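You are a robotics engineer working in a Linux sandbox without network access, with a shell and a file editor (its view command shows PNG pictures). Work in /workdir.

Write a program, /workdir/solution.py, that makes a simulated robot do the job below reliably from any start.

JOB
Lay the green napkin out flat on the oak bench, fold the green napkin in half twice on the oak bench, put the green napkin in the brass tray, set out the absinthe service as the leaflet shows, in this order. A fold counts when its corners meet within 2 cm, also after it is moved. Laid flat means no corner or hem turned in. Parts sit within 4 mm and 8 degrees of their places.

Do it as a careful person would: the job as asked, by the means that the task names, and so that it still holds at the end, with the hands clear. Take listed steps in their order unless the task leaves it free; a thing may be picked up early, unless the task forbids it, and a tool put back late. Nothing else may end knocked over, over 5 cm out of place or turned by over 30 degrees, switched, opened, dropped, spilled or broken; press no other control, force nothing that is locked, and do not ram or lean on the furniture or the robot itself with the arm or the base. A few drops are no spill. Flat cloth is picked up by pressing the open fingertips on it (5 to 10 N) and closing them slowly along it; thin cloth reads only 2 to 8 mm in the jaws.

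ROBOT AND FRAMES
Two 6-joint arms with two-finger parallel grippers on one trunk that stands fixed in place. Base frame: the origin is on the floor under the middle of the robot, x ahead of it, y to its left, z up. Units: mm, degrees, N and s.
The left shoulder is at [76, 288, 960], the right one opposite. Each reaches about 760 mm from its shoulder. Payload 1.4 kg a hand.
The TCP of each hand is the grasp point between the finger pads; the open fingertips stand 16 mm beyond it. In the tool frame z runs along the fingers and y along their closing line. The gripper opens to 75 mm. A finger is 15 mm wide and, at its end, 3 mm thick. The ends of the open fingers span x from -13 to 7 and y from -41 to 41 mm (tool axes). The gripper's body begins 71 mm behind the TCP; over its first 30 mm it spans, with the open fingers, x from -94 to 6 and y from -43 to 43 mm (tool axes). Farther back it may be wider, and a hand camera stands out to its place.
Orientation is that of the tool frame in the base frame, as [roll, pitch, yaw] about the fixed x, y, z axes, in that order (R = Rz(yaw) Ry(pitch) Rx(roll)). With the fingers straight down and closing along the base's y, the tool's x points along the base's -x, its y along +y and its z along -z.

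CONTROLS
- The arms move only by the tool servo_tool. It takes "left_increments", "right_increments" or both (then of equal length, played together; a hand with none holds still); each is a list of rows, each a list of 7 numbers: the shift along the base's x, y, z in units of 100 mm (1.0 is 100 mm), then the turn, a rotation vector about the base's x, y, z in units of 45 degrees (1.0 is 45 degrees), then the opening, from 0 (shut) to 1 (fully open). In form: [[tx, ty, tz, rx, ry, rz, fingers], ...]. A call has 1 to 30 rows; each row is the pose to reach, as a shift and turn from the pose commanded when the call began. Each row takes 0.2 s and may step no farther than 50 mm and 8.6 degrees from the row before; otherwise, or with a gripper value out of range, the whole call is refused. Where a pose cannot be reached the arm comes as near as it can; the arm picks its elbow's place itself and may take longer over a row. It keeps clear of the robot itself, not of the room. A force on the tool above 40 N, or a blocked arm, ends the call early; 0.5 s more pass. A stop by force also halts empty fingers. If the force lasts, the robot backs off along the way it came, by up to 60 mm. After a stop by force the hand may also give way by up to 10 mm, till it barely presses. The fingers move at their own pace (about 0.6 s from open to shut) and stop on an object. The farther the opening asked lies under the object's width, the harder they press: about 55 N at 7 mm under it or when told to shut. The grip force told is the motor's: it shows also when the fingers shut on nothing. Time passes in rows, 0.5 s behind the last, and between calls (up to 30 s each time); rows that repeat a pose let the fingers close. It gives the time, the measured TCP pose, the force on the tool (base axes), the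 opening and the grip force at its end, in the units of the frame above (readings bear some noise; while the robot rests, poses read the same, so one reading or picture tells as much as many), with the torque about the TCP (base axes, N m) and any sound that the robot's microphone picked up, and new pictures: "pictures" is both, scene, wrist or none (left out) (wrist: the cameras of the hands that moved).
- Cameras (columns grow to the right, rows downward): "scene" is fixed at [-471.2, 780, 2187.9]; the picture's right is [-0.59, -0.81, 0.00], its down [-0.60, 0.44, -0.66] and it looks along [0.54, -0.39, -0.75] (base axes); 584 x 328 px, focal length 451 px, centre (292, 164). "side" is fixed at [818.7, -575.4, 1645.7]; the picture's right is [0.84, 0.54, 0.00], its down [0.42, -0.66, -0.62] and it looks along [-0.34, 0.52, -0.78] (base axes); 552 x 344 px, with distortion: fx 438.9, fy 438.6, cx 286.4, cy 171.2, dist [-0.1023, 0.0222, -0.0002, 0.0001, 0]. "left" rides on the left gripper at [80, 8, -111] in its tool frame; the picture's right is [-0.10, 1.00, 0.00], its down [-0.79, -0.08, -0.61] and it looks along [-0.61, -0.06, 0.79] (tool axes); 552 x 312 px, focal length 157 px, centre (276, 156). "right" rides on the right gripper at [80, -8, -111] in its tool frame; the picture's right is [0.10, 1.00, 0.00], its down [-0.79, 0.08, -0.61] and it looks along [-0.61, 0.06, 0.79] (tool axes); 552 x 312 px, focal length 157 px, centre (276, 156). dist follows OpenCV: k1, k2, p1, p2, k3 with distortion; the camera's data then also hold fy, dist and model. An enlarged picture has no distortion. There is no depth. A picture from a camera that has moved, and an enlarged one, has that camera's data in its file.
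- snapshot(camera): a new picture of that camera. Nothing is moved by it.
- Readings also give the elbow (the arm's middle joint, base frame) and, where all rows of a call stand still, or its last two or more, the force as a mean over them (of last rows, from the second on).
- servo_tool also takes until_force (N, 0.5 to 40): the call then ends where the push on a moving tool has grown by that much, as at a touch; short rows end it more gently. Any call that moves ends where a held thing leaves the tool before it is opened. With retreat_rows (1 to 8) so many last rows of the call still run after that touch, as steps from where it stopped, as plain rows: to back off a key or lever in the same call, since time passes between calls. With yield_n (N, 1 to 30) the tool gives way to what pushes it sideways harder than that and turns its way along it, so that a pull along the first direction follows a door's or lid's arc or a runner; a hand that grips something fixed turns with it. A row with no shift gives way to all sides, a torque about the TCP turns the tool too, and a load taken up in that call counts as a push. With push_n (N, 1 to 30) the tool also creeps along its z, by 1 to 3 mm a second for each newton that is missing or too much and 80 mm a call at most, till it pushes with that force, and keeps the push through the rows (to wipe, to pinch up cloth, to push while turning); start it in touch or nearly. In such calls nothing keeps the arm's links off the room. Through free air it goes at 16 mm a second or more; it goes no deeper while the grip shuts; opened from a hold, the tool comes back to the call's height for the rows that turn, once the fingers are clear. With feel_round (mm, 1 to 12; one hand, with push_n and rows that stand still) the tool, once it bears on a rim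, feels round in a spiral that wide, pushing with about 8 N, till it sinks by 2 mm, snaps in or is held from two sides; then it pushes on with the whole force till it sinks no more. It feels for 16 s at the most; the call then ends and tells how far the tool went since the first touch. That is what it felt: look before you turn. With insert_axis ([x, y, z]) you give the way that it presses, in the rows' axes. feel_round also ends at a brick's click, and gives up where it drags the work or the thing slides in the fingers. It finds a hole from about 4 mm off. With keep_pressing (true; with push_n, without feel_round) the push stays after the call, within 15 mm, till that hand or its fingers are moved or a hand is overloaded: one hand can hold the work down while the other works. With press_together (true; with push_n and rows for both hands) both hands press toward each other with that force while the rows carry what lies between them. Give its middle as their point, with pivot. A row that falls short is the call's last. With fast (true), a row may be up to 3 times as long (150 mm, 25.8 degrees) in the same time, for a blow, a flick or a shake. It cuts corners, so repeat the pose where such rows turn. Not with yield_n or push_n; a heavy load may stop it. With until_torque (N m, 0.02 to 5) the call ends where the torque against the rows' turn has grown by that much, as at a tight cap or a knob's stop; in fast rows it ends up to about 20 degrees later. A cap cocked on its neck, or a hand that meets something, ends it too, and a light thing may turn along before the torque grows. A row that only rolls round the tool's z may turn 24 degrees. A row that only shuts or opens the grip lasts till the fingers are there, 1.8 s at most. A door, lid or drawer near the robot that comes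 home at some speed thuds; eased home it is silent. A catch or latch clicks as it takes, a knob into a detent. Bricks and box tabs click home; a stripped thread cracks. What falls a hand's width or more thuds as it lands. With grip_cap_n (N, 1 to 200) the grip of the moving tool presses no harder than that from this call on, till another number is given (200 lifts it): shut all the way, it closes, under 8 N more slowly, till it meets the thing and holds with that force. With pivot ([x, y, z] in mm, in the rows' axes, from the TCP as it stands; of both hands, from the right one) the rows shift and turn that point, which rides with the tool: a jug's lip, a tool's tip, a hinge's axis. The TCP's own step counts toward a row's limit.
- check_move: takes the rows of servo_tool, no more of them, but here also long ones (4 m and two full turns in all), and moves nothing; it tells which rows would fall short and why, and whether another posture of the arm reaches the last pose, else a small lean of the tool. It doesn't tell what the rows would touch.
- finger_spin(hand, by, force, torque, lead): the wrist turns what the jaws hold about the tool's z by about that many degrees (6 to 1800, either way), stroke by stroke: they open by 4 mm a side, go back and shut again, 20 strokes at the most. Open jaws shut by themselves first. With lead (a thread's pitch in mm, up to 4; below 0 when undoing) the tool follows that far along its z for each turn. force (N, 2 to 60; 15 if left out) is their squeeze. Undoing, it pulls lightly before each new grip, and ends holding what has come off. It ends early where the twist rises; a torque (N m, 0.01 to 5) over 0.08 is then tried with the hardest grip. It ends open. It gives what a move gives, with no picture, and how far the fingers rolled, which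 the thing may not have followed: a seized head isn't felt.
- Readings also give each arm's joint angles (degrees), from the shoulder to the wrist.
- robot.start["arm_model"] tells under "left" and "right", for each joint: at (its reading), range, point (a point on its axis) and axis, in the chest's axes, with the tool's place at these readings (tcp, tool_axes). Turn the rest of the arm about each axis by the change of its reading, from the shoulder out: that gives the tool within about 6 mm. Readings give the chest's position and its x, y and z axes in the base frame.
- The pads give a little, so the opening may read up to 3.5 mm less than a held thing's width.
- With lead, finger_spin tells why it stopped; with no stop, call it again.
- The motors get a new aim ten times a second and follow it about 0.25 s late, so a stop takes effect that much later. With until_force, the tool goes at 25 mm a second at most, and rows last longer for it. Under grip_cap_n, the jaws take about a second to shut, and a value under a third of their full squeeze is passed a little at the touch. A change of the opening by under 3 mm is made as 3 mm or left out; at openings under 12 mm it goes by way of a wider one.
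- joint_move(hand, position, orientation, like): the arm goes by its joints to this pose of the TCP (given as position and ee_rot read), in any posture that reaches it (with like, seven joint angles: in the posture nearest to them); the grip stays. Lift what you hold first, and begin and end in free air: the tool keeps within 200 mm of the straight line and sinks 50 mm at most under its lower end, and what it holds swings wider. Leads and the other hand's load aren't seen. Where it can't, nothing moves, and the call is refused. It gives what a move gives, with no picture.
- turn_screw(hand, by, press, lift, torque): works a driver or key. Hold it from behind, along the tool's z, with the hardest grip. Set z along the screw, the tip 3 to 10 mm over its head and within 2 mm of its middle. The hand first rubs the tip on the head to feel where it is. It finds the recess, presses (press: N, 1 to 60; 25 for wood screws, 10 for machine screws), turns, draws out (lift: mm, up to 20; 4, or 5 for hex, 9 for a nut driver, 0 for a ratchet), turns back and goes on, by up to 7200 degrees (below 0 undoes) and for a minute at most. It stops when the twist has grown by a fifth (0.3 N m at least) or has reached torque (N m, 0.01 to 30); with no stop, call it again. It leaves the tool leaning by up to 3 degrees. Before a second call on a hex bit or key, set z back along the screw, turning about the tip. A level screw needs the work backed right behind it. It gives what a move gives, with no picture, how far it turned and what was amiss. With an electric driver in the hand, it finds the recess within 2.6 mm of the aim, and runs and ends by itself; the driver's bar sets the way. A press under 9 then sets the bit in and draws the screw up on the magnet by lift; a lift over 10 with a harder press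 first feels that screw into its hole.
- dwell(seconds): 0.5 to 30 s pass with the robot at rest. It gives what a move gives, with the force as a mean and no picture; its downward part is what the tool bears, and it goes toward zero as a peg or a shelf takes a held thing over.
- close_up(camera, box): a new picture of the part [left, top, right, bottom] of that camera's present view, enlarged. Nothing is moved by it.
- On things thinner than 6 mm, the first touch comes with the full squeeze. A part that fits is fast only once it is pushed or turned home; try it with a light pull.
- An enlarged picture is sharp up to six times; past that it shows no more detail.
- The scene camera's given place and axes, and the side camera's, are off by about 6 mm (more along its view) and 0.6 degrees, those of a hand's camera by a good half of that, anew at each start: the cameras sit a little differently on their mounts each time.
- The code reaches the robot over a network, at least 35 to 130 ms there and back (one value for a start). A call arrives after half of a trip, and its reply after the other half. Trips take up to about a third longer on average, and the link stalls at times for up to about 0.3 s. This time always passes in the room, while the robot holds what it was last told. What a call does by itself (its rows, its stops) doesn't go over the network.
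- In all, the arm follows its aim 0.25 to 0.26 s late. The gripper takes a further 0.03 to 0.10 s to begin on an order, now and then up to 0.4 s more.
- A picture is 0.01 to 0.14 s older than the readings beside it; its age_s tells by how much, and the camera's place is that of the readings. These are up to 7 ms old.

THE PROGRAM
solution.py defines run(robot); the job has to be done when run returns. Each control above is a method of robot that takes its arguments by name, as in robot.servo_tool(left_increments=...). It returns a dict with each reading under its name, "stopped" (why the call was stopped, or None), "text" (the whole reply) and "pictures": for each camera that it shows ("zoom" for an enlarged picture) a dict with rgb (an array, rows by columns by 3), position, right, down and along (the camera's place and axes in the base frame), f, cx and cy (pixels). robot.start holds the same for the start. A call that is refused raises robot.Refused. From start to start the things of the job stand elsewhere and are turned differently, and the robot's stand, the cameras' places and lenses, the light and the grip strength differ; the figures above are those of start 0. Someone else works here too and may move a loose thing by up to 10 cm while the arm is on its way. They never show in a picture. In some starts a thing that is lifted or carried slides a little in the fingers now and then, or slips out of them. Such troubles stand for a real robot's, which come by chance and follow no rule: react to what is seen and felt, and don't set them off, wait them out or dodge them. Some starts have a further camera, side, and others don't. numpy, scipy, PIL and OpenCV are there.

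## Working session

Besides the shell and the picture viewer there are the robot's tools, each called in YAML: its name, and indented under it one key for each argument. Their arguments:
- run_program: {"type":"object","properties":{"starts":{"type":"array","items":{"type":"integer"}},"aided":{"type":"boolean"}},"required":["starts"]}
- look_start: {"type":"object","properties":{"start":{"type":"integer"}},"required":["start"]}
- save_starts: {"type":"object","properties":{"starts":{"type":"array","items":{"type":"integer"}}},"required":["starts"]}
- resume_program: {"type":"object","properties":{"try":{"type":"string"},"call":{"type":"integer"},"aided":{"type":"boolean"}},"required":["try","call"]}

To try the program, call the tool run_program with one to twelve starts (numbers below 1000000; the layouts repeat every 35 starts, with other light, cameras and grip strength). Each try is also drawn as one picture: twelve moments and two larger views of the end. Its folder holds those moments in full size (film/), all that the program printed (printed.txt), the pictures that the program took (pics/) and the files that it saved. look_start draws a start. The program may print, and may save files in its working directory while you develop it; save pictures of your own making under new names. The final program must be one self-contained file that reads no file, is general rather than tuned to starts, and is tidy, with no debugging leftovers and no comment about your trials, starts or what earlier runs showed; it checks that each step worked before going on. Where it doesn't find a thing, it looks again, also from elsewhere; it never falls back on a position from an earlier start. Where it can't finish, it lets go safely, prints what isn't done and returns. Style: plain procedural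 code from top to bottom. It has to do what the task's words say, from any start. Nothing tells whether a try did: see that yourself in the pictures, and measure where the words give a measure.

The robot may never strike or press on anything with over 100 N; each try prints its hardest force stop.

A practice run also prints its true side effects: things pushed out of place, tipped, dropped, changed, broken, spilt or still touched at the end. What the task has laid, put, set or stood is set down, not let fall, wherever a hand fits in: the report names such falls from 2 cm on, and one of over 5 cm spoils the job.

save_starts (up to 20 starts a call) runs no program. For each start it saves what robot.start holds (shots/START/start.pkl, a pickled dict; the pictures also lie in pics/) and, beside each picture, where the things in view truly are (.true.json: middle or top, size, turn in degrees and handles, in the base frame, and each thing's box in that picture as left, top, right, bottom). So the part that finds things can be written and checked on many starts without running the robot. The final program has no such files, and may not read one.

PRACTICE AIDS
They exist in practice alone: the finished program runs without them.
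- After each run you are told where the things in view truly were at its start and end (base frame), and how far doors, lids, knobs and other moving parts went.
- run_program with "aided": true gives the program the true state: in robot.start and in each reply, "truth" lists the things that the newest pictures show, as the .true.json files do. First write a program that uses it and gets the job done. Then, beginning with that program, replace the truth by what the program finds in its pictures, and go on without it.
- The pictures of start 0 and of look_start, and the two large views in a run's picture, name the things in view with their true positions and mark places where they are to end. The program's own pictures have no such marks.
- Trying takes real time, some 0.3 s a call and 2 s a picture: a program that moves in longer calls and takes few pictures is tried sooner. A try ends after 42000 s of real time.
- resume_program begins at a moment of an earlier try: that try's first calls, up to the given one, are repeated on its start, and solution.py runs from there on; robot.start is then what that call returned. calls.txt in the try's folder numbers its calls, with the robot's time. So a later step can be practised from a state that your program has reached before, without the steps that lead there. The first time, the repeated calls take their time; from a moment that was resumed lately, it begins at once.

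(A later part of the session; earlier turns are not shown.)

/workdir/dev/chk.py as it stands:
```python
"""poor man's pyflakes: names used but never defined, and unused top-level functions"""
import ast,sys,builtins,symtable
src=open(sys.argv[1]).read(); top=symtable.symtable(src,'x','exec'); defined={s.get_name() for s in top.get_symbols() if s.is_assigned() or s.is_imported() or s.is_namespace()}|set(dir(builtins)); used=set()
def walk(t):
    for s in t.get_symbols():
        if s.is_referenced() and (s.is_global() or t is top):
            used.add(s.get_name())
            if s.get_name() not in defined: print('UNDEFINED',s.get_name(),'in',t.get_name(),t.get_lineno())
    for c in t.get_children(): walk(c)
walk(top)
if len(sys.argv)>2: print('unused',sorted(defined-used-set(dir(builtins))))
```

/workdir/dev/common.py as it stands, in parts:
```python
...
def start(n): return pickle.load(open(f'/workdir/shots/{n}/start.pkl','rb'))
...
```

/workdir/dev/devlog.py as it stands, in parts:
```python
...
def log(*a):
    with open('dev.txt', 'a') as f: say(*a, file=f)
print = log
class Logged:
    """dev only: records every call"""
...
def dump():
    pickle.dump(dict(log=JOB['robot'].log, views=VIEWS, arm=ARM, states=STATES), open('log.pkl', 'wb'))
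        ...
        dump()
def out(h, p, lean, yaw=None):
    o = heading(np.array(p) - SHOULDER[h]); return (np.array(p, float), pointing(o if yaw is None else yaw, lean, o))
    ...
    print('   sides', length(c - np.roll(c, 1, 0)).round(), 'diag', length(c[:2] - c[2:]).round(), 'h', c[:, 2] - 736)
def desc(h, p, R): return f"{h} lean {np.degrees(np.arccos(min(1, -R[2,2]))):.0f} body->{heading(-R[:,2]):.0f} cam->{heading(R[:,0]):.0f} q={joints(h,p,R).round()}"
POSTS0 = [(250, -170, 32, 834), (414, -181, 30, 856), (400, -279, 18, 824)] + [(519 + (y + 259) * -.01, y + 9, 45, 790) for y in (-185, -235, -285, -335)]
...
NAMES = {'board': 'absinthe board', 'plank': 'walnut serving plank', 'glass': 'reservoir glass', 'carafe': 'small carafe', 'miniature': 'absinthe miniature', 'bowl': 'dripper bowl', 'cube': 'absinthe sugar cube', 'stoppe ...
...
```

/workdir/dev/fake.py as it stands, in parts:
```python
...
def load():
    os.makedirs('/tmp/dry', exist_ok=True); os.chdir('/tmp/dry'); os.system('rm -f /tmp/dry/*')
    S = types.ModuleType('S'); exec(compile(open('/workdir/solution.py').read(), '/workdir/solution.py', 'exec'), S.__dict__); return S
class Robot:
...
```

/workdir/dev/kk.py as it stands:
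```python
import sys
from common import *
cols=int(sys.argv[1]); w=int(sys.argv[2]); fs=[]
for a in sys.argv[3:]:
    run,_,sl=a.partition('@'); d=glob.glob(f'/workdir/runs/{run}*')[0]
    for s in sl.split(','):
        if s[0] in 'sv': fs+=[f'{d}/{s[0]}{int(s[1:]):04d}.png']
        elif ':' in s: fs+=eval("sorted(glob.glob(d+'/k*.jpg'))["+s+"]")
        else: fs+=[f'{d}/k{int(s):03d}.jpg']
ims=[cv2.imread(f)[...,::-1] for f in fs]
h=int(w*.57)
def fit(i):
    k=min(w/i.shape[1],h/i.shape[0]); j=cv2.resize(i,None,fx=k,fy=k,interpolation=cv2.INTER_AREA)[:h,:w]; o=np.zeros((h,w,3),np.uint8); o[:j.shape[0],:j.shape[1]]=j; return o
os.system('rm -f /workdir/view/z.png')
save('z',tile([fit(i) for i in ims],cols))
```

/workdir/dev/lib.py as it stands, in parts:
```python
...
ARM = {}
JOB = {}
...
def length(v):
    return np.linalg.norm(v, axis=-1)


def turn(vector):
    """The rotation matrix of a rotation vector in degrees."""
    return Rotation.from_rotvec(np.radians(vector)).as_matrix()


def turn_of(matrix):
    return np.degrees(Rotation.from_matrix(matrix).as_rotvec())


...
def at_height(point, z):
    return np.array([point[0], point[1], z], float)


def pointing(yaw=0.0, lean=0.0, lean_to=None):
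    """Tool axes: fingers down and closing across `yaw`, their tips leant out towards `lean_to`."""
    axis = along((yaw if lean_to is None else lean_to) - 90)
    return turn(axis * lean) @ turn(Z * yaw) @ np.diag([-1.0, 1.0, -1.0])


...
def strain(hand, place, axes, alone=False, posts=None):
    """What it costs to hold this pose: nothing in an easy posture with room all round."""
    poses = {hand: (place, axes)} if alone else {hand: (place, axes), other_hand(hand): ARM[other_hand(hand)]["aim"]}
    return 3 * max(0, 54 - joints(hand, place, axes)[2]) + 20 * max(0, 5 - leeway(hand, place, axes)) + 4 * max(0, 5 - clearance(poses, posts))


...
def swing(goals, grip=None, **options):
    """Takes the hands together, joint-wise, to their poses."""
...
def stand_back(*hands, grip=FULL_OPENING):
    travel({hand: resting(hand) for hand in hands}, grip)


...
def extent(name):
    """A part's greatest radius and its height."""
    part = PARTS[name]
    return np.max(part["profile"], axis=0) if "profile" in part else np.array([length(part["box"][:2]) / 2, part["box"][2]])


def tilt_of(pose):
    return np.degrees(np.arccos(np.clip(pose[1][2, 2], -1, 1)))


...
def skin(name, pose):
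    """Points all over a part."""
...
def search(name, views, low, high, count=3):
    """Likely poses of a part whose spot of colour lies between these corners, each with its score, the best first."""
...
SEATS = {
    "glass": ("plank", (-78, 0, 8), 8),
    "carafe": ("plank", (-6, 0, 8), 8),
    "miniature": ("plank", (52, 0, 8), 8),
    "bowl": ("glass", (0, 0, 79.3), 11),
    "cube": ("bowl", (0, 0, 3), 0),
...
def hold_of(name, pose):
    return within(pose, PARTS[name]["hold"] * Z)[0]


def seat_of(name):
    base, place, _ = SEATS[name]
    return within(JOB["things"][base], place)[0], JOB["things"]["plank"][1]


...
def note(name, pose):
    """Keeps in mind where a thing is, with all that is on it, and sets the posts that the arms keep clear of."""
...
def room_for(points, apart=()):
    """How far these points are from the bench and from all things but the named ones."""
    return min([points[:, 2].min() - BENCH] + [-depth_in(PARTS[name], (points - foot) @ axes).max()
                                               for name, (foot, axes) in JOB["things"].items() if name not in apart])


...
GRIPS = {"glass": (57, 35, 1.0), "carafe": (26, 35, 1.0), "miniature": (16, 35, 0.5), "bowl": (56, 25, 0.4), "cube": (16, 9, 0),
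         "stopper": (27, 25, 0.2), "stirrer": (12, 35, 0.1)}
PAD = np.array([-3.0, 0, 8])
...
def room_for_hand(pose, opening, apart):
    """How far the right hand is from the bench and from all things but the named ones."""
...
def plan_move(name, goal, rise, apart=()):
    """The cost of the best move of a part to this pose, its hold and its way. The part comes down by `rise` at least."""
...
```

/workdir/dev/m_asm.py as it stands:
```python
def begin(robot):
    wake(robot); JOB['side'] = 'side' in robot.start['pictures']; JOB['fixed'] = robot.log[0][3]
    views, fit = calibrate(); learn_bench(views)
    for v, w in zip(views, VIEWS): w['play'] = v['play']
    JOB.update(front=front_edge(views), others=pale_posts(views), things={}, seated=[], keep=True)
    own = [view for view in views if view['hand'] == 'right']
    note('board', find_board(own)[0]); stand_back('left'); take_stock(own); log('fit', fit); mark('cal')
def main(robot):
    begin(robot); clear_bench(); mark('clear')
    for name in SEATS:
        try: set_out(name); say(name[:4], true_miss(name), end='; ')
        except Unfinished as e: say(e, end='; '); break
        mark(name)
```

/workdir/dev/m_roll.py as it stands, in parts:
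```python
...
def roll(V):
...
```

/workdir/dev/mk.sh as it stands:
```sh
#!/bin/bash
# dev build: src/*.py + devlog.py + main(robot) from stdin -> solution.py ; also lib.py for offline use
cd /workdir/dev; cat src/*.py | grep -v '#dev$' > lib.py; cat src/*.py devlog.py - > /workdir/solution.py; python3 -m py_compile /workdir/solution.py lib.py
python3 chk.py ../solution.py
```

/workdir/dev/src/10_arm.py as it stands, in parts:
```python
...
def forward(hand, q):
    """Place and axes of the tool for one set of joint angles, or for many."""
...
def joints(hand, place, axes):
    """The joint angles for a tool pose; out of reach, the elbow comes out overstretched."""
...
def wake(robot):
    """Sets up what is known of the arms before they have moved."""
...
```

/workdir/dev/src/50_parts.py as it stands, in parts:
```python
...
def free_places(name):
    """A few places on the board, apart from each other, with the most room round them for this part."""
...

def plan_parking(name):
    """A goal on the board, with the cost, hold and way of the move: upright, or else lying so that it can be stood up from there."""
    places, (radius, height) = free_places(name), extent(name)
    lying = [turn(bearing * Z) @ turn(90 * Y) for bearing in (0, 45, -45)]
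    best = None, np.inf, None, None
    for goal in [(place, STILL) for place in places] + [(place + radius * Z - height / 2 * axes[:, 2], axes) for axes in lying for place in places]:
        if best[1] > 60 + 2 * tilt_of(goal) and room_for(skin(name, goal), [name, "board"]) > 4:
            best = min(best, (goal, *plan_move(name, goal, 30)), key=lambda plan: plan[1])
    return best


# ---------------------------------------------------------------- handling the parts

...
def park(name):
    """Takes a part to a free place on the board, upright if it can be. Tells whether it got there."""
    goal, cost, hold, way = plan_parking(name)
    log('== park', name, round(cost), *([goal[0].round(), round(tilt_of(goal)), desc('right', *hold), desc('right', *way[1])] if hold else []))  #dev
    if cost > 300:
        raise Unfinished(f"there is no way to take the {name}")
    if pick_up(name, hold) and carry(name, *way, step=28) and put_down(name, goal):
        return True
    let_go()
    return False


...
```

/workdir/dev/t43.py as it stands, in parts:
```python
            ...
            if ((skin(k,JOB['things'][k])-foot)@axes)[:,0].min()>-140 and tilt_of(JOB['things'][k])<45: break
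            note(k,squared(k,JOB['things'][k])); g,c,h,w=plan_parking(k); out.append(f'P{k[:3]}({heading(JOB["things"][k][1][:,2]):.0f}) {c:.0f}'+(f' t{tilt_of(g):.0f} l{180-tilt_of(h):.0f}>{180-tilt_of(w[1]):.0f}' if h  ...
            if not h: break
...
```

```bash
cd /workdir/dev; cat > t44.py <<'E'
import sys,time,fake,common,numpy as np
S=fake.load(); globals().update({k:v for k,v in S.__dict__.items() if k not in('print','__name__')})
r=S.Logged(fake.Robot(S,0)); S.wake(r)
for k in ('glass','miniature','stopper','stirrer','carafe'):
  for p in ((370,-250),(300,-330)):
    out=[]
    for b in range(0,360,30):
        JOB.update(others=[],things={},seated=[]); note('board',(np.array([400,-258,735.]),turn(-90*Z))); [JOB['things'].pop(f) for f in ('ring','block','holder')]
        R=turn(b*Z)@turn(90*Y); rad,h=extent(k); note(k,(np.array([*p,744+rad])-h/2*R[:,2],R)); c,hd,w=plan_move(k,(np.array([370,-250,744.]),STILL),30); out.append(f'{c:.0f}'+(f'({180-tilt_of(hd):.0f})' if hd else ''))
    print(k,p,*out,flush=True)
E
python3 t44.py > /tmp/a.txt 2>&1 &
cat > t45.py <<'E'
import sys,time,fake,common,numpy as np
S=fake.load(); globals().update({k:v for k,v in S.__dict__.items() if k not in('print','__name__')})
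for n in map(int,sys.argv[1:]):
    r=S.Logged(fake.Robot(S,n)); S.wake(r); JOB.update(others=[],things={},seated=[]); T=r.truth
    for k,m in NAMES.items():
        t=T[m]; note(k,(at_height(t['centre'],t['foot_top_z'][0]),turn(t['yaw']*Z)))
    for k in SEATS:
        b,_,sink=SEATS[k]; ap=[b,'glass']*(k=='cube'); c,h,w=plan_move(k,seat_of(k),sink+36,ap)
        if c>30:
            e=(hold_of(k,seat_of(k))-w[1][1]@PAD,w[1][1]); A=list(JOB['things'])
            f=lambda p,o,ap: min((round(room_for_hand((p[0]+4*Z,p[1]),GRIPS[k][0]+o,[a for a in A if a!=x])),x) for x in A if x not in [k,*ap])
            print(n,k,round(c),JOB['things'][k][0][:2],'start',f(h,18,[]),round(strain('right',*h,True,[])),joints('right',*h).round(),'end',f(e,8,ap),round(strain('right',*w[1],True,[])),joints('right',*w[1]).round())
        JOB['seated'].append(k); note(k,seat_of(k))
E
python3 t45.py 5 7 8 13 15 18 19 20 28 30 32 34; wait; cat /tmp/a.txt
```

```text
5 cube 40 [ 285. -418.] start (4, 'board') 0 [-19.  14. 155. -10. 112.  44.] end (37, 'carafe') 0 [17. 24. 98. 28. 97. 13.]
7 cube 65 [ 326. -384.] start (2, 'stirrer') 8 [-21.  18. 140.  10.  74. -50.] end (37, 'carafe') 0 [24. 36. 74. 52. 98. 22.]
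8 cube 74 [ 408. -367.] start (3, 'stirrer') 0 [  1.  35. 114.  31. 100. -88.] end (23, 'carafe') 0 [  3.  41.  71.  69. 100. -85.]
13 cube 52 [ 218. -488.] start (7, 'stopper') 44 [-47.  32. 120.  37.  92. -11.] end (23, 'carafe') 0 [-7. 36. 79. 66. 80. 84.]
15 miniature 48 [ 199. -177.] start (64, 'block') 42 [ 31.  12. 136.  41.  85.  29.] end (19, 'carafe') 0 [  2.  48.  62.  75.  98. -57.]
15 cube 110 [ 204. -309.] start (8, 'board') 100 [-14.  16. 148.  25.  86.  21.] end (23, 'carafe') 0 [ -14.   39.   75.   64.  100. -104.]
15 stopper 34 [ 210. -396.] start (17, 'board') 20 [-23.  19. 139.  31.  94. -24.] end (6, 'carafe') 0 [ -4.  41.  62.  78. 100. -79.]
18 cube 101 [ 207. -231.] start (8, 'block') 93 [ 20.  22. 142.  26.  88.  12.] end (23, 'carafe') 0 [ 7. 43. 68. 68. 80. 95.]
19 stopper 86 [ 191. -169.] start (17, 'board') 73 [ 33.  19. 140.  30.  85.  33.] end (6, 'carafe') 0 [10. 43. 60. 81. 81. 70.]
20 miniature 35 [ 202. -370.] start (21, 'stirrer') 20 [-19.   6. 139.  44.  93. -17.] end (23, 'carafe') 0 [-12.  33.  69.  81.  81.  69.]
20 bowl 54 [ 206. -179.] start (14, 'board') 34 [ 28.  21. 138.  30.  85.  31.] end (5, 'glass') 0 [ 7. 45. 61. 79. 82. 58.]
20 cube 88 [ 205. -297.] start (8, 'board') 82 [ 10.  17. 147.  26.  93. -19.] end (50, 'carafe') 0 [ 24.  45.  65.  75.  99. -60.]
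28 cube 64 [ 209. -146.] start (8, 'board') 56 [ 36.  26. 132.  31.  85.  31.] end (50, 'carafe') 0 [ 25.  46.  63.  75.  99. -66.]
30 bowl 54 [ 207. -414.] start (9, 'stirrer') 33 [-29.  21. 138.  31.  94. -24.] end (5, 'glass') 0 [ 0. 43. 64. 77. 81. 61.]
30 cube 100 [ 196. -277.] start (8, 'board') 93 [ 12.  17. 147.  26.  91.  -5.] end (50, 'carafe') 0 [ 18.  40.  73.  70.  99. -71.]
32 bowl 48 [ 249. -367.] start (12, 'board') 16 [ -25.    9.  149.   25.   70. -100.] end (4, 'glass') 0 [25. 47. 55. 58. 88. -6.]
34 cube 100 [ 220. -176.] start (6, 'board') 82 [ 27.  26. 136.  27.  85.  32.] end (23, 'carafe') 0 [ 5. 43. 68. 68. 80. 95.]
glass (370, -250) 217(20) 140(25) 27(20) 16(40) 15(50) 23(30) 26(20) 23(30) 17(50) 14(50) 18(30) 66(25)
glass (300, -330) 27(20) 27(20) 18(30) 15(50) 23(20) 177(20) 219(20) 179(20) 25(20) 14(50) 18(30) 27(20)
miniature (370, -250) inf 175(25) 26(20) 16(40) 16(40) 25(20) 62(20) 27(20) 17(40) 15(40) 18(30) 74(25)
miniature (300, -330) 20(20) 21(20) 18(30) 16(40) 23(20) inf inf inf 25(20) 14(50) 18(30) 20(20)
stopper (370, -250) 1611(20) 1584(25) 237(42) 16(40) 16(40) 31(40) 85(40) 32(40) 17(40) 15(40) 82(40) 591(33)
stopper (300, -330) 563(30) 195(40) 15(40) 16(40) 31(40) 897(30) 1142(20) 388(40) 32(40) 15(40) 91(40) 532(30)
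stirrer (370, -250) inf inf 132(20) 73(30) 68(40) 113(30) 218(20) 126(20) 69(40) 67(40) 75(20) 198(25)
stirrer (300, -330) 98(20) 75(20) 73(30) 68(40) 144(20) inf inf inf 146(20) 67(40) 75(20) 75(20)
carafe (370, -250) inf 225(25) 60(25) 18(30) 15(50) 25(20) 92(20) 26(20) 16(50) 14(50) 21(20) 60(25)
carafe (300, -330) 33(20) 20(20) 18(30) 15(50) 30(20) 223(20) inf 224(20) 32(20) 15(40) 21(20) 20(20)
```

```bash
cd /workdir/dev; cat > sub.py <<'E'
def sub(f,a,b,n=1):
    f='/workdir/dev/'+f; s=open(f).read(); assert a in s,(f,a); open(f,'w').write(s.replace(a,b) if n==0 else s.replace(a,b,n))
def fun(f,name,new):
    """replace a top-level function"""
    import re
    f='/workdir/dev/'+f; s=open(f).read(); m=re.search(r'^def '+name+r'\(.*?(?=\n\n\n|\n*\Z)',s,re.S|re.M); assert m,name
    open(f,'w').write(s[:m.start()]+new.strip('\n')+s[m.end():] if new else s[:m.start()]+s[m.end():].lstrip('\n'))
E
python3 - <<'E'
from sub import *
fun('src/50_parts.py','plan_parking','''
def plan_parking(name):
    """A goal on the board, with the cost, hold and way of the move: upright, or else lying crosswise, as it can best be stood up."""
    places, (radius, height) = free_places(name), extent(name)
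    lying = [turn(bearing * Z) @ turn(90 * Y) for bearing in (90, -90) if tilt_of(JOB["things"][name]) > 45]
    best = None, np.inf, None, None
    for goal in [(place, STILL) for place in places] + [(place + radius * Z - height / 2 * axes[:, 2], axes) for place in places for axes in lying]:
        if best[1] > 35 + tilt_of(goal) and room_for(skin(name, goal), [name, "board"]) > 4:
            cost, hold, way = plan_move(name, goal, 40)
            best = min(best, (goal, cost + tilt_of(goal), hold, way), key=lambda plan: plan[1])
    return best
''')
sub('src/50_parts.py',"log('== park', name, round(cost)","log('== park', name, round(min(cost, 999))")
E
./mk.sh < m_asm.py; python3 t43.py 4 10 15 > /tmp/a.txt 2>&1 & python3 t43.py 17 27 > /tmp/b.txt 2>&1; wait; cat /tmp/a.txt /tmp/b.txt
```

```text
UNDEFINED h in top 2419
UNDEFINED lift in unpinch 2427
4 Pgla(-13) inf inf 2 3 13 8 8 3 5s
4 Pgla(167) 21 t0 l47>40 1 2 3 13 8 8 3 6s
10 Pgla(-4) 104 t90 l3>0 Pgla(90) 28 t0 l20>70 1 1 1 13 4 18 1 7s
10 Pgla(176) 25 t0 l27>60 1 1 1 13 4 18 1 6s
15 Pgla(-166) 21 t0 l37>50 Pmin(-179) 429 t90 l0>15 Pmin(90) 345 t90 l15>15 Pmin(90) 345 t90 l15>15 1 1 22 13 110 34 1 30s
15 Pgla(14) 101 t90 l3>0 Pgla(90) 14 t0 l50>40 Pmin(1) 21 t0 l30>60 1 1 1 13 110 34 1 11s
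17 Pgla(-131) 112 t90 l6>10 Pgla(90) 102 t90 l10>10 Pgla(90) 102 t90 l10>10 118 1 1 13 8 7 7 10s
17 Pgla(49) 155 t90 l34>33 Pgla(90) 102 t90 l10>10 Pgla(90) 102 t90 l10>10 118 1 1 13 8 7 7 10s
27 Psto(121) 296 t90 l40>50 Psto(-90) 100 t90 l0>0 Psto(-90) 93 t0 l40>50 7 1 1 13 36 7 2 35s
27 Psto(-59) 296 t90 l40>50 Psto(-90) 100 t90 l0>0 Psto(-90) 93 t0 l40>50 7 1 1 13 36 7 2 37s
```

run_program:
  starts: [319,324,330,332,342,345]
  aided: true

```text
start 319: the program ran to its end; ended at 115 s after 53 calls; force stops 0; side effects: none; picture: runs/091_start319/film.png
truly, at the start (base frame, mm): green napkin middle [499.0, 54.0, 758.0], its own corners [[436.0, 65.0, 736.0], [488.0, -54.0, 736.0], [492.0, 59.0, 806.0], [510.0, 176.0, 736.0]], 18% lying open; oak bench top [587.0, 170.0, 735.0], turned -90.0 degrees; linen tray top [387.0, 324.0, 739.0], turned -74.0 degrees; walnut serving plank middle [527.0, -312.0, 766.0], turned -90.0 degrees; reservoir glass middle [422.0, -111.0, 761.0], turned -13.0 degrees; small carafe middle [427.0, -301.0, 800.0], turned -90.0 degrees; absinthe miniature middle [431.0, -404.0, 784.0], turned 134.0 degrees; dripper bowl middle [303.0, -232.0, 756.0], turned 150.0 degrees; absinthe sugar cube middle [374.0, -320.0, 752.0], turned -172.0 degrees; carafe stopper middle [266.0, -353.0, 759.0], turned -127.0 degrees; stirrer middle [382.0, -423.0, 803.0], turned -90.0 degrees; brass tray middle [387.0, 324.0, 746.0], turned -74.0 degrees; absinthe board middle [412.0, -311.0, 753.0], turned -90.0 degrees
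truly, at the end (base frame, mm): green napkin middle [499.0, 54.0, 758.0], its own corners [[436.0, 65.0, 736.0], [488.0, -54.0, 736.0], [492.0, 59.0, 806.0], [510.0, 176.0, 736.0]], 18% lying open; oak bench top [587.0, 170.0, 735.0], turned -90.0 degrees; linen tray top [387.0, 324.0, 739.0], turned -74.0 degrees; walnut serving plank middle [527.0, -312.0, 766.0], turned -90.0 degrees; reservoir glass middle [422.0, -111.0, 761.0], turned -13.0 degrees; small carafe middle [427.0, -301.0, 800.0], turned -90.0 degrees; absinthe miniature middle [431.0, -404.0, 784.0], turned 134.0 degrees; dripper bowl middle [303.0, -232.0, 756.0], turned 150.0 degrees; absinthe sugar cube middle [374.0, -320.0, 752.0], turned -172.0 degrees; carafe stopper middle [266.0, -353.0, 759.0], turned -127.0 degrees; stirrer middle [382.0, -423.0, 803.0], turned -90.0 degrees; absinthe board middle [412.0, -311.0, 753.0], turned -90.0 degrees; brass tray middle [387.0, 324.0, 746.0], turned -74.0 degrees; small wooden bin middle [743.0, -387.0, 772.0], turned -84.0 degrees
             ~~~~~~~~~~~^^
  File "solution.py", line 2357, in clear_bench
    park(name)
    ~~~~^^^^^^
  File "solution.py", line 2426, in park
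    def park(*hs): swing({h: out(h, (300, 300 * SIDE[h], 980), 5) for h in hs})
                                                ~~~~^^^
KeyError: 'glass'

start 324: the program ran to its end; ended at 125 s after 61 calls; force stops 0; side effects: none; picture: runs/091_start324/film.png
truly, at the start (base frame, mm): green napkin middle [499.0, 154.0, 758.0], its own corners [[436.0, 165.0, 736.0], [488.0, 46.0, 736.0], [492.0, 159.0, 806.0], [510.0, 276.0, 736.0]], 18% lying open; oak bench top [587.0, 270.0, 735.0], turned -90.0 degrees; linen tray top [419.0, 517.0, 739.0], turned -100.0 degrees; walnut serving plank middle [503.0, -206.0, 766.0], turned -88.0 degrees; reservoir glass middle [273.0, -221.0, 789.0], turned -71.0 degrees; small carafe middle [397.0, -163.0, 800.0], turned 52.0 degrees; absinthe miniature middle [409.0, -300.0, 784.0], turned -5.0 degrees; dripper bowl middle [314.0, -70.0, 754.0], turned -103.0 degrees; absinthe sugar cube middle [224.0, -132.0, 752.0], turned -5.0 degrees; carafe stopper middle [268.0, -304.0, 759.0], turned 106.0 degrees; stirrer middle [363.0, -326.0, 803.0], turned -88.0 degrees; absinthe board middle [388.0, -211.0, 753.0], turned -88.0 degrees
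truly, at the end (base frame, mm): green napkin middle [499.0, 154.0, 758.0], its own corners [[436.0, 165.0, 736.0], [488.0, 46.0, 736.0], [492.0, 159.0, 806.0], [510.0, 276.0, 736.0]], 18% lying open; oak bench top [587.0, 270.0, 735.0], turned -90.0 degrees; linen tray top [419.0, 517.0, 739.0], turned -100.0 degrees; walnut serving plank middle [503.0, -206.0, 766.0], turned -88.0 degrees; reservoir glass middle [273.0, -221.0, 789.0], turned -71.0 degrees; small carafe middle [397.0, -163.0, 800.0], turned 52.0 degrees; absinthe miniature middle [409.0, -300.0, 784.0], turned -5.0 degrees; dripper bowl middle [314.0, -70.0, 754.0], turned -103.0 degrees; absinthe sugar cube middle [224.0, -132.0, 752.0], turned -5.0 degrees; carafe stopper middle [268.0, -304.0, 759.0], turned 106.0 degrees; stirrer middle [363.0, -326.0, 803.0], turned -88.0 degrees; absinthe board middle [388.0, -211.0, 753.0], turned -88.0 degrees; brass tray middle [419.0, 517.0, 746.0], turned -100.0 degrees
              ~~~~~~~~~~~^^
  File "solution.py", line 2357, in clear_bench
    park(name)
    ~~~~^^^^^^
  File "solution.py", line 2426, in park
    def park(*hs): swing({h: out(h, (300, 300 * SIDE[h], 980), 5) for h in hs})
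                                                ~~~~^^^
KeyError: 'bowl'

start 330: the program ran to its end; ended at 158 s after 77 calls; force stops 0; side effects: none; picture: runs/091_start330/film.png
truly, at the start (base frame, mm): green napkin middle [449.0, 4.0, 758.0], its own corners [[386.0, 15.0, 736.0], [438.0, -104.0, 736.0], [442.0, 9.0, 806.0], [460.0, 126.0, 736.0]], 18% lying open; oak bench top [537.0, 120.0, 735.0], turned -90.0 degrees; linen tray top [352.0, 366.0, 739.0], turned -99.0 degrees; walnut serving plank middle [484.0, -396.0, 766.0], turned 90.0 degrees; reservoir glass middle [411.0, -159.0, 761.0], turned -166.0 degrees; small carafe middle [348.0, -381.0, 800.0], turned 120.0 degrees; absinthe miniature middle [199.0, -177.0, 750.0], turned -179.0 degrees; dripper bowl middle [270.0, -280.0, 756.0], turned -90.0 degrees; absinthe sugar cube middle [204.0, -309.0, 752.0], turned -35.0 degrees; carafe stopper middle [210.0, -396.0, 759.0], turned 121.0 degrees; stirrer middle [315.0, -479.0, 804.0], turned -90.0 degrees; absinthe board middle [345.0, -365.0, 753.0], turned -90.0 degrees; small wooden bin middle [668.0, -365.0, 772.0], turned -58.0 degrees; brass tray middle [352.0, 366.0, 746.0], turned -99.0 degrees
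truly, at the end (base frame, mm): green napkin middle [449.0, 4.0, 758.0], its own corners [[386.0, 15.0, 736.0], [438.0, -104.0, 736.0], [442.0, 9.0, 806.0], [460.0, 126.0, 736.0]], 18% lying open; oak bench top [537.0, 120.0, 735.0], turned -90.0 degrees; linen tray top [352.0, 366.0, 739.0], turned -99.0 degrees; walnut serving plank middle [484.0, -396.0, 766.0], turned 90.0 degrees; reservoir glass middle [411.0, -159.0, 761.0], turned -166.0 degrees; small carafe middle [348.0, -381.0, 800.0], turned 120.0 degrees; absinthe miniature middle [199.0, -177.0, 750.0], turned -179.0 degrees; dripper bowl middle [270.0, -280.0, 756.0], turned -90.0 degrees; absinthe sugar cube middle [204.0, -309.0, 752.0], turned -35.0 degrees; carafe stopper middle [210.0, -396.0, 759.0], turned 121.0 degrees; stirrer middle [315.0, -479.0, 804.0], turned -90.0 degrees; absinthe board middle [345.0, -365.0, 753.0], turned -90.0 degrees; brass tray middle [352.0, 366.0, 746.0], turned -99.0 degrees; small wooden bin middle [668.0, -365.0, 772.0], turned -58.0 degrees; teal t-shirt middle [533.0, 644.0, 783.0], its own corners (two of the hem, then the upper outer ends) [[541.0, 550.0, 743.0], [513.0, 654.0, 741.0], [662.0, 564.0, 751.0], [473.0, 575.0, 740.0]], the middle of its top edge [565.0, 755.0, 743.0], 12% lying open
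(robot); clear_bench(); mark('clear')
                  ~~~~~~~~~~~^^
  File "solution.py", line 2353, in clear_bench
    locate(name)
    ~~~~~~^^^^^^
  File "solution.py", line 2034, in locate
    raise Unfinished(f"the {name} is not to be seen")
<run_path>.Unfinished: the glass is not to be seen

start 332: the program ran to its end; ended at 148 s after 73 calls; force stops 0; side effects: none; picture: runs/091_start332/film.png
truly, at the start (base frame, mm): green napkin middle [499.0, 104.0, 758.0], its own corners [[436.0, 115.0, 736.0], [488.0, -4.0, 736.0], [492.0, 109.0, 806.0], [510.0, 226.0, 736.0]], 18% lying open; oak bench top [587.0, 220.0, 735.0], turned -90.0 degrees; linen tray top [390.0, 345.0, 739.0], turned -58.0 degrees; walnut serving plank middle [510.0, -265.0, 766.0], turned -90.0 degrees; reservoir glass middle [385.0, -56.0, 762.0], turned -131.0 degrees; small carafe middle [392.0, -224.0, 800.0], turned -43.0 degrees; absinthe miniature middle [243.0, -281.0, 784.0], turned 88.0 degrees; dripper bowl middle [285.0, -185.0, 756.0], turned 56.0 degrees; absinthe sugar cube middle [402.0, -357.0, 752.0], turned 48.0 degrees; carafe stopper middle [311.0, -392.0, 759.0], turned -16.0 degrees; stirrer middle [365.0, -377.0, 803.0], turned -90.0 degrees; absinthe board middle [395.0, -265.0, 753.0], turned -90.0 degrees; brass tray middle [390.0, 345.0, 746.0], turned -58.0 degrees
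truly, at the end (base frame, mm): green napkin middle [499.0, 104.0, 758.0], its own corners [[436.0, 115.0, 736.0], [488.0, -4.0, 736.0], [492.0, 109.0, 806.0], [510.0, 226.0, 736.0]], 18% lying open; oak bench top [587.0, 220.0, 735.0], turned -90.0 degrees; linen tray top [390.0, 345.0, 739.0], turned -58.0 degrees; walnut serving plank middle [510.0, -265.0, 766.0], turned -90.0 degrees; reservoir glass middle [385.0, -56.0, 762.0], turned -131.0 degrees; small carafe middle [392.0, -224.0, 800.0], turned -43.0 degrees; absinthe miniature middle [243.0, -281.0, 784.0], turned 88.0 degrees; dripper bowl middle [285.0, -185.0, 756.0], turned 56.0 degrees; absinthe sugar cube middle [402.0, -357.0, 752.0], turned 48.0 degrees; carafe stopper middle [311.0, -392.0, 759.0], turned -16.0 degrees; stirrer middle [365.0, -377.0, 803.0], turned -90.0 degrees; brass tray middle [390.0, 345.0, 746.0], turned -58.0 degrees; absinthe board middle [395.0, -265.0, 753.0], turned -90.0 degrees
(robot); clear_bench(); mark('clear')
                  ~~~~~~~~~~~^^
  File "solution.py", line 2353, in clear_bench
    locate(name)
    ~~~~~~^^^^^^
  File "solution.py", line 2034, in locate
    raise Unfinished(f"the {name} is not to be seen")
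<run_path>.Unfinished: the glass is not to be seen

start 342: the program ran to its end; ended at 120 s after 61 calls; force stops 0; side effects: none; picture: runs/091_start342/film.png
truly, at the start (base frame, mm): green napkin middle [499.0, 104.0, 758.0], its own corners [[436.0, 115.0, 736.0], [488.0, -4.0, 736.0], [492.0, 109.0, 806.0], [510.0, 226.0, 736.0]], 18% lying open; oak bench top [587.0, 220.0, 735.0], turned -90.0 degrees; linen tray top [421.0, 426.0, 739.0], turned -103.0 degrees; walnut serving plank middle [515.0, -254.0, 766.0], turned -89.0 degrees; reservoir glass middle [260.0, -373.0, 789.0], turned -162.0 degrees; small carafe middle [414.0, -246.0, 800.0], turned -89.0 degrees; absinthe miniature middle [252.0, -254.0, 784.0], turned -124.0 degrees; dripper bowl middle [408.0, -168.0, 756.0], turned -14.0 degrees; absinthe sugar cube middle [353.0, -321.0, 752.0], turned -43.0 degrees; carafe stopper middle [285.0, -72.0, 750.0], turned 121.0 degrees; stirrer middle [372.0, -370.0, 803.0], turned -89.0 degrees; absinthe board middle [400.0, -256.0, 753.0], turned -89.0 degrees; brass tray middle [421.0, 426.0, 746.0], turned -103.0 degrees
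truly, at the end (base frame, mm): green napkin middle [499.0, 104.0, 758.0], its own corners [[436.0, 115.0, 736.0], [488.0, -4.0, 736.0], [492.0, 109.0, 806.0], [510.0, 226.0, 736.0]], 18% lying open; oak bench top [587.0, 220.0, 735.0], turned -90.0 degrees; linen tray top [421.0, 426.0, 739.0], turned -103.0 degrees; walnut serving plank middle [515.0, -254.0, 766.0], turned -89.0 degrees; reservoir glass middle [260.0, -373.0, 789.0], turned -162.0 degrees; small carafe middle [414.0, -246.0, 800.0], turned -89.0 degrees; absinthe miniature middle [252.0, -254.0, 784.0], turned -124.0 degrees; dripper bowl middle [408.0, -168.0, 756.0], turned -14.0 degrees; absinthe sugar cube middle [353.0, -321.0, 752.0], turned -43.0 degrees; carafe stopper middle [285.0, -72.0, 750.0], turned 121.0 degrees; stirrer middle [372.0, -370.0, 803.0], turned -89.0 degrees; absinthe board middle [400.0, -256.0, 753.0], turned -89.0 degrees; brass tray middle [421.0, 426.0, 746.0], turned -103.0 degrees
           ~~~~~~~~~~~^^
  File "solution.py", line 2357, in clear_bench
    park(name)
    ~~~~^^^^^^
  File "solution.py", line 2426, in park
    def park(*hs): swing({h: out(h, (300, 300 * SIDE[h], 980), 5) for h in hs})
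                                                ~~~~^^^
KeyError: 'stopper'

start 345: the program ran to its end; ended at 516 s after 271 calls; force stops 0; side effects: none; picture: runs/091_start345/film.png
truly, at the start (base frame, mm): green napkin middle [451.0, 54.0, 758.0], its own corners [[386.0, 65.0, 736.0], [438.0, -54.0, 736.0], [450.0, 75.0, 801.0], [472.0, 169.0, 738.0]], 18% lying open; oak bench top [537.0, 170.0, 735.0], turned -90.0 degrees; linen tray top [368.0, 274.0, 739.0], turned -71.0 degrees; walnut serving plank middle [471.0, -315.0, 766.0], turned -91.0 degrees; reservoir glass middle [326.0, -209.0, 789.0], turned -71.0 degrees; small carafe middle [359.0, -363.0, 800.0], turned -89.0 degrees; absinthe miniature middle [281.0, -425.0, 784.0], turned -91.0 degrees; dripper bowl middle [207.0, -414.0, 756.0], turned -19.0 degrees; absinthe sugar cube middle [196.0, -277.0, 752.0], turned 18.0 degrees; carafe stopper middle [245.0, -206.0, 759.0], turned 0.0 degrees; stirrer middle [325.0, -427.0, 803.0], turned -91.0 degrees; absinthe board middle [356.0, -314.0, 753.0], turned -91.0 degrees; brass tray middle [368.0, 274.0, 746.0], turned -71.0 degrees
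truly, at the end (base frame, mm): green napkin middle [451.0, 54.0, 758.0], its own corners [[386.0, 65.0, 736.0], [438.0, -54.0, 736.0], [450.0, 75.0, 801.0], [472.0, 169.0, 738.0]], 18% lying open; oak bench top [537.0, 170.0, 735.0], turned -90.0 degrees; linen tray top [368.0, 274.0, 739.0], turned -71.0 degrees; walnut serving plank middle [471.0, -315.0, 766.0], turned -91.0 degrees; reservoir glass middle [472.0, -238.0, 797.0], turned -74.0 degrees; small carafe middle [472.0, -308.0, 808.0], turned -91.0 degrees; absinthe miniature middle [471.0, -367.0, 792.0], turned -94.0 degrees; dripper bowl middle [207.0, -414.0, 756.0], turned -19.0 degrees; absinthe sugar cube middle [196.0, -277.0, 752.0], turned 18.0 degrees; carafe stopper middle [245.0, -206.0, 759.0], turned 0.0 degrees; stirrer middle [325.0, -427.0, 803.0], turned -91.0 degrees; absinthe board middle [356.0, -314.0, 753.0], turned -91.0 degrees; brass tray middle [368.0, 274.0, 746.0], turned -71.0 degrees
glas [ 0 -1  0]t0; cara [1 1 0]t0; mini [1 0 0]t0; the bowl did not go into its seat;
```

```bash
cd /workdir/dev; python3 - <<'E'
import re
s=open('devlog.py').read()
a=s.index("def out(h, p, lean"); b=s.index("def desc(")
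s=s[:a]+s[b:]; open('devlog.py','w').write(s)
E
echo "grep -o '^def [a-z_]*' /workdir/solution.py | sort | uniq -d | grep -v -E ' (view_of|outline|restore)$'" >> mk.sh; ./mk.sh < m_asm.py; cd ../runs; grep -v -E '^(open|shut|== mark|stock)' 091_start345/dev.txt | cut -c1-210 | head -48; grep -E '^(exam|stock)' 091_start33[02]/dev.txt -h | cut -c1-400;  grep -E '^(exam)' 091_start3{19,24,42}/dev.txt -h; cd ../dev; python3 kk.py 4 400 091_start330@0:4 091_start332@0:4 091_start319@0:2 091_start342@-2: 091_start324@-2:
```

```text
UNDEFINED corners_ in smooth_out 1359
UNDEFINED corners_ in spread_napkin 1379
UNDEFINED mine in outline 2421
def carry
def holds
def let_go
def put_down
fit 0.9317203198687718
examine glass [-10.3 -10.7   0.8] t0/0 0.60
examine carafe [-16.3 -11.9   0.6] t0/0 0.71
examine plank [-15.  -16.8   1. ] t0/0 0.55
examine glass [-10.7 -10.2   0.3] t1/0 0.62
== plan glass 1 right lean 10 body->-75 cam->-75 q=[ 20.  10. 131.  39.  80. -85.] right lean 10 body->-78 cam->-78 q=[  8.  32.  87.  62.  80. -94.] 876
   seen [0.4 1.  0. ] 0.43
   held [-1.1  0.1  1.1] 0.45 [-11.7 -14.7  -1.5] t0/0
   base [0.  1.2 0. ] 0.54 [-15.  -15.5   1. ] t0/0
   hover [-1.6 -1.5  0.9] 0.4
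   hover [-0.7  0.9  0.3] 0.3
   hover [0.  0.2 0.7] 0.1
   TRUE glass hover [ 0 -1 16]t0
   down [ 0.1  0.1 -1.6] [0.8, -1.0, -0.7]
   TRUE glass down [ 0 -1  0]t0
seated? glass [ 0.4 -1.  -0.8] 0.3 0.47
   TRUE glass end [ 0 -1  0]t0
examine carafe [-17.1 -10.8   0.9] t0/0 0.66
== plan carafe 1 right lean 10 body->165 cam->165 q=[-15.  10. 122.  38.  90.   0.] right lean 10 body->162 cam->162 q=[-4. 28. 85. 57. 92. 14.] 907
   seen [-0.8  0.2  0. ] 0.48
   held [-0.7 -0.1  1.3] 0.47 [-14.4 -14.7  -0.1] t1/1
   base [0.3 0.4 0. ] 0.55 [-14.7 -15.1   1. ] t0/0
   hover [ 0.3 -1.4 -0.6] 0.3
   hover [0.6 1.  1.8] 0.2
   hover [0.3 0.1 1.3] 0.1
   TRUE carafe hover [ 1  1 15]t0
   down [ 1.1 -0.5 -0.8] [-0.5, 0.2, 0.3]
   TRUE carafe down [1 1 0]t0
seated? carafe [ 1.6 -0.2 -0.2] 0.3 0.44
   TRUE carafe end [1 1 0]t0
examine miniature [-21.5  -8.4   0.4] t0/0 0.57
== plan miniature 6 right lean 10 body->165 cam->165 q=[-33.   4. 137.  29.  87. -18.] right lean 10 body->162 cam->162 q=[-12.  29.  73.  69.  91.   6.] 958
   seen [0.2 0.8 0. ] 0.51
   held [-0.5 -0.1 -0.1] 0.58 [-17.7 -15.6  -0.7] t0/0
   base [-0.4 -1.   0. ] 0.56 [-15.2 -16.1   1. ] t0/0
   hover [-0.1  0.3  0. ] 0.1
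   TRUE miniature hover [ 0  1 14]t0
   down [ 0.3 -1.  -1.6] [-1.7, -0.1, 0.3]
   TRUE miniature down [ 1 -1  0]t0
seated? miniature [0.8 0.  0. ] 0.8 0.58
   TRUE miniature end [1 0 0]t0
examine bowl [-21.   -4.9   1. ] t1/0 0.83
== plan bowl 125 right lean 0 body->-180 cam->180 q=[-35.   9. 150.  21.  90. -35.] right lean 0 body->-180 cam->177 q=[ 6. 41. 67. 73. 90.  9.] 906
   seen [ 0.6 -1.6  0. ] 0.09
examine plank [-15.5 -15.3   0.8] t0/0 0.52
examine bowl [-21.   -4.7   1.4] t0/0 0.81
== plan bowl 125 right lean 0 body->-180 cam->180 q=[-35.   9. 150.  21.  90. -35.] right lean 0 body->-180 cam->177 q=[ 6. 40. 67. 73. 90.  9.] 906
   seen [-4.1 -6.9  0. ] 0.1
stock glas [ 6.2 -4.  -2.2] t87/87 [0.44, 0.28, 0.26] cara [ 5.6 -5.1 -1. ] t0/0 [0.47, 0.38, 0.15] mini [ 5.6 -3.6 -1.6] t90/90 [0.48, 0.35, 0.24] bowl [ 5.4 -5.4 -5. ] t0/0 [0.83, 0.41, 0.27] cube [ 4.9 -3.9 -1.8] t0/0 [0.54, 0.39, 0.34] stop [ 3.7 -4.2 -0.3] t0/0 [0.71, 0.38] stir [ 4.7 -6.4 -0.5] t0/2 [0.57] plan [ 3.8 -5.6  1.8] t0/0 [0.5]
examine glass [-9.9 23.6 33.1] t13/87 0.32
stock glas [  9.1 -30.8  -3.1] t90/87 [0.32, 0.3, 0.18] cara [ 4.7 -5.4  0.3] t0/0 [0.44, 0.39, 0.33] mini [ 6.1 -4.8  0.1] t91/90 [0.48, 0.29, 0.25] bowl [ 5.5 -4.7 -4.3] t0/0 [0.81, 0.35, 0.24] cube [ 4.8 -4.2 -0.2] t0/0 [0.52, 0.4, 0.29] stop [ 3.5 -4.6  1.2] t0/0 [0.72, 0.44] stir [ 4.6 -6.3  0.4] t0/2 [0.57] plan [ 5.  -6.8 -0.1] t0/0 [0.48]
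examine glass [ 10.5 -28.9  24.9] t93/87 0.19
examine glass [-14.4  27.1 -40.8] t92/87 0.06
examine glass [ -17.9 -100.1   36.6] t9/87 0.11
stock glas [ 5.4 11.4 -2.9] t85/86 [0.49, 0.14, 0.06] cara [10.1 11.3 -2.6] t0/0 [0.48, 0.3, 0.16] mini [11.2  6.5 -0.9] t0/0 [0.7, 0.27] bowl [  8.2   6.6 -10.4] t0/0 [0.86, 0.39] cube [14.3 11.5  0.1] t0/0 [0.52, 0.35] stop [14.4  8.5 -1.2] t0/0 [0.71, 0.38] stir [15.5  9.8 -0.3] t0/0 [0.53] plan [11.  14.8  2.1] t0/0 [0.48]
examine glass [-19.1  18.4  25.3] t95/86 0.27
stock glas [ 5.4 12.1 -4.5] t84/86 [0.54, 0.34] cara [ 9.9 11.7 -1.3] t0/0 [0.5, 0.41, 0.2] mini [11.5  6.  -0.8] t0/0 [0.64, 0.31] bowl [ 8.   7.6 -4.6] t0/0 [0.85, 0.45] cube [14.7 11.9  0.1] t0/0 [0.54, 0.3] stop [14.9  8.3 -1.1] t0/0 [0.74, 0.35] stir [16.   9.6 -1.4] t0/0 [0.57] plan [11.7 14.8  0.7] t0/0 [0.45]
examine glass [ 4.4 14.7 -5.7] t99/86 0.30
examine glass [20.9 48.8 -3.8] t92/86 0.20
examine glass [ 3.7  1.5 -2.5] t86/87 0.46
examine glass [8.6 2.5 2.4] t0/0 0.59
examine carafe [8.6 5.5 0.8] t0/0 0.60
examine bowl [6.4 5.4 6.9] t169/24 0.46
examine glass [0.9 3.1 0.8] t0/0 0.62
examine carafe [0.6 6.6 0.9] t0/0 0.68
examine stopper [-1.9  5.5  2.9] t178/180 0.61
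```

View /workdir/view/z.png

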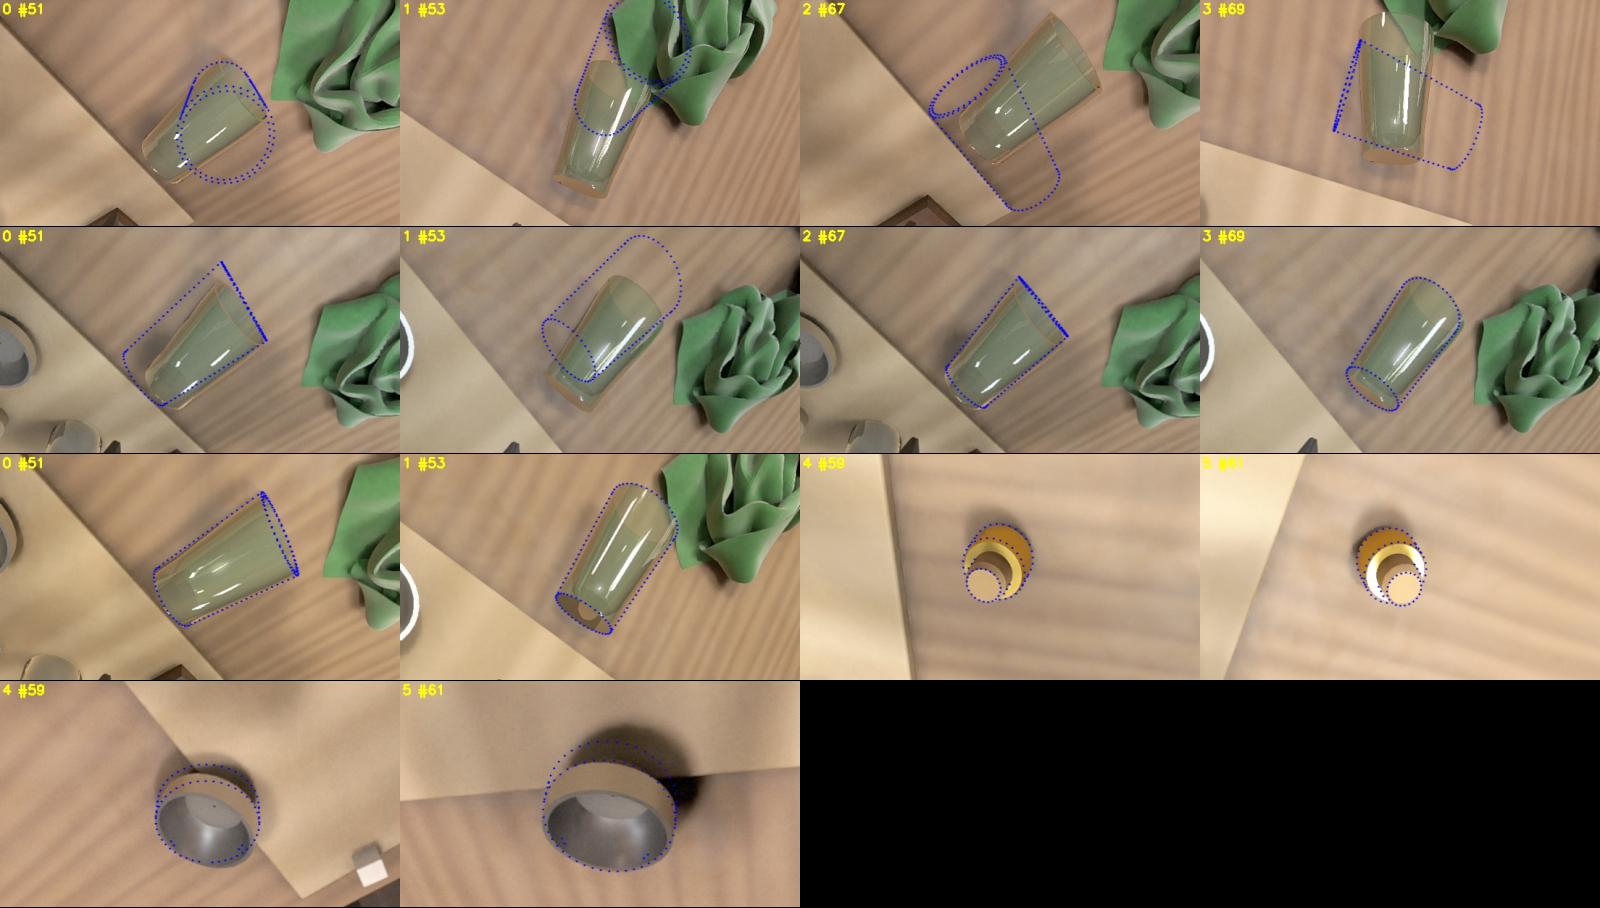

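```bash
cd /workdir/dev; grep -n '!!' ../runs/091_start345/dev.txt | head -5; python3 kk.py 3 400 091_start345@27:30
```

```text
(no output)
```

View /workdir/view/z.png

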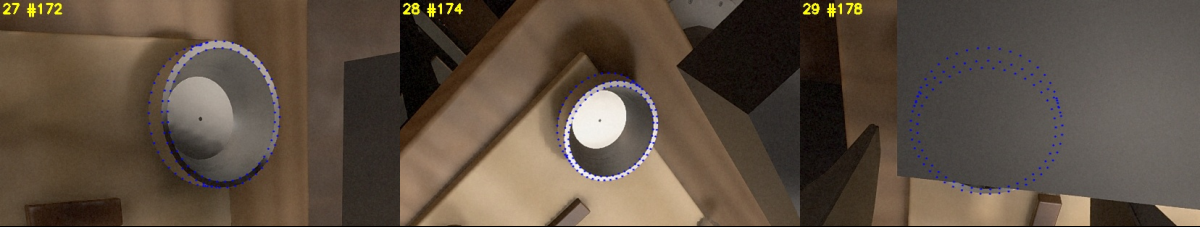

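```bash
cd /workdir/dev; cat >> devlog.py <<'E'
def mine(p):
    p = np.array(p, float); return p + np.radians(1.5) * np.cross(Z, p - [150, -70, 0])
def corners_(c):
    print('   sides', length(c - np.roll(c, 1, 0)).round(), 'diag', length(c[:2] - c[2:]).round(), 'h', c[:, 2] - 736)
E
sed -i -E 's/\bcarry\(/convey(/g; s/\bholds\(/ways_to_hold(/g; s/\blet_go\(/open_and_rise(/g; s/\bput_down\(/stand_down(/g' src/50_parts.py; sed -i 's/stand_down(/set_part_down(/g' src/50_parts.py
cat > m_tmp.py <<'E'
def main(robot):
    wake(robot); stand_back('left'); swing({'right': (np.array([350., -300, 900]), pointing(0, 0))}); D = []
    p0, R0 = forward('right', ARM['right']['order'])
    for y in (-170, -290, -410):
      for z in (755, 830):
        for yaw in (-100, -50, 0, 50, 100):
          for lean, to in ((0, 0), (20, 0), (20, 180), (35, 180), (30, 90), (30, -90)):
            R = pointing(yaw + {-170: 30, -290: 0, -410: -30}[y], lean, to); s = (turn_of(R @ R0.T) / 45).tolist()
            rows = [[*((np.array([x, y, z]) - p0) / 100).tolist(), *s, 0.6] for x in [330] + list(range(260, 135, -5))]
            t = robot.check_move(right_increments=rows)['text']; D.append((y, z, R, t))
            if len(D) < 4: log(t)
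    pickle.dump(D, open('cm.pkl', 'wb'))
E
./mk.sh < m_tmp.py
```

```text
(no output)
```

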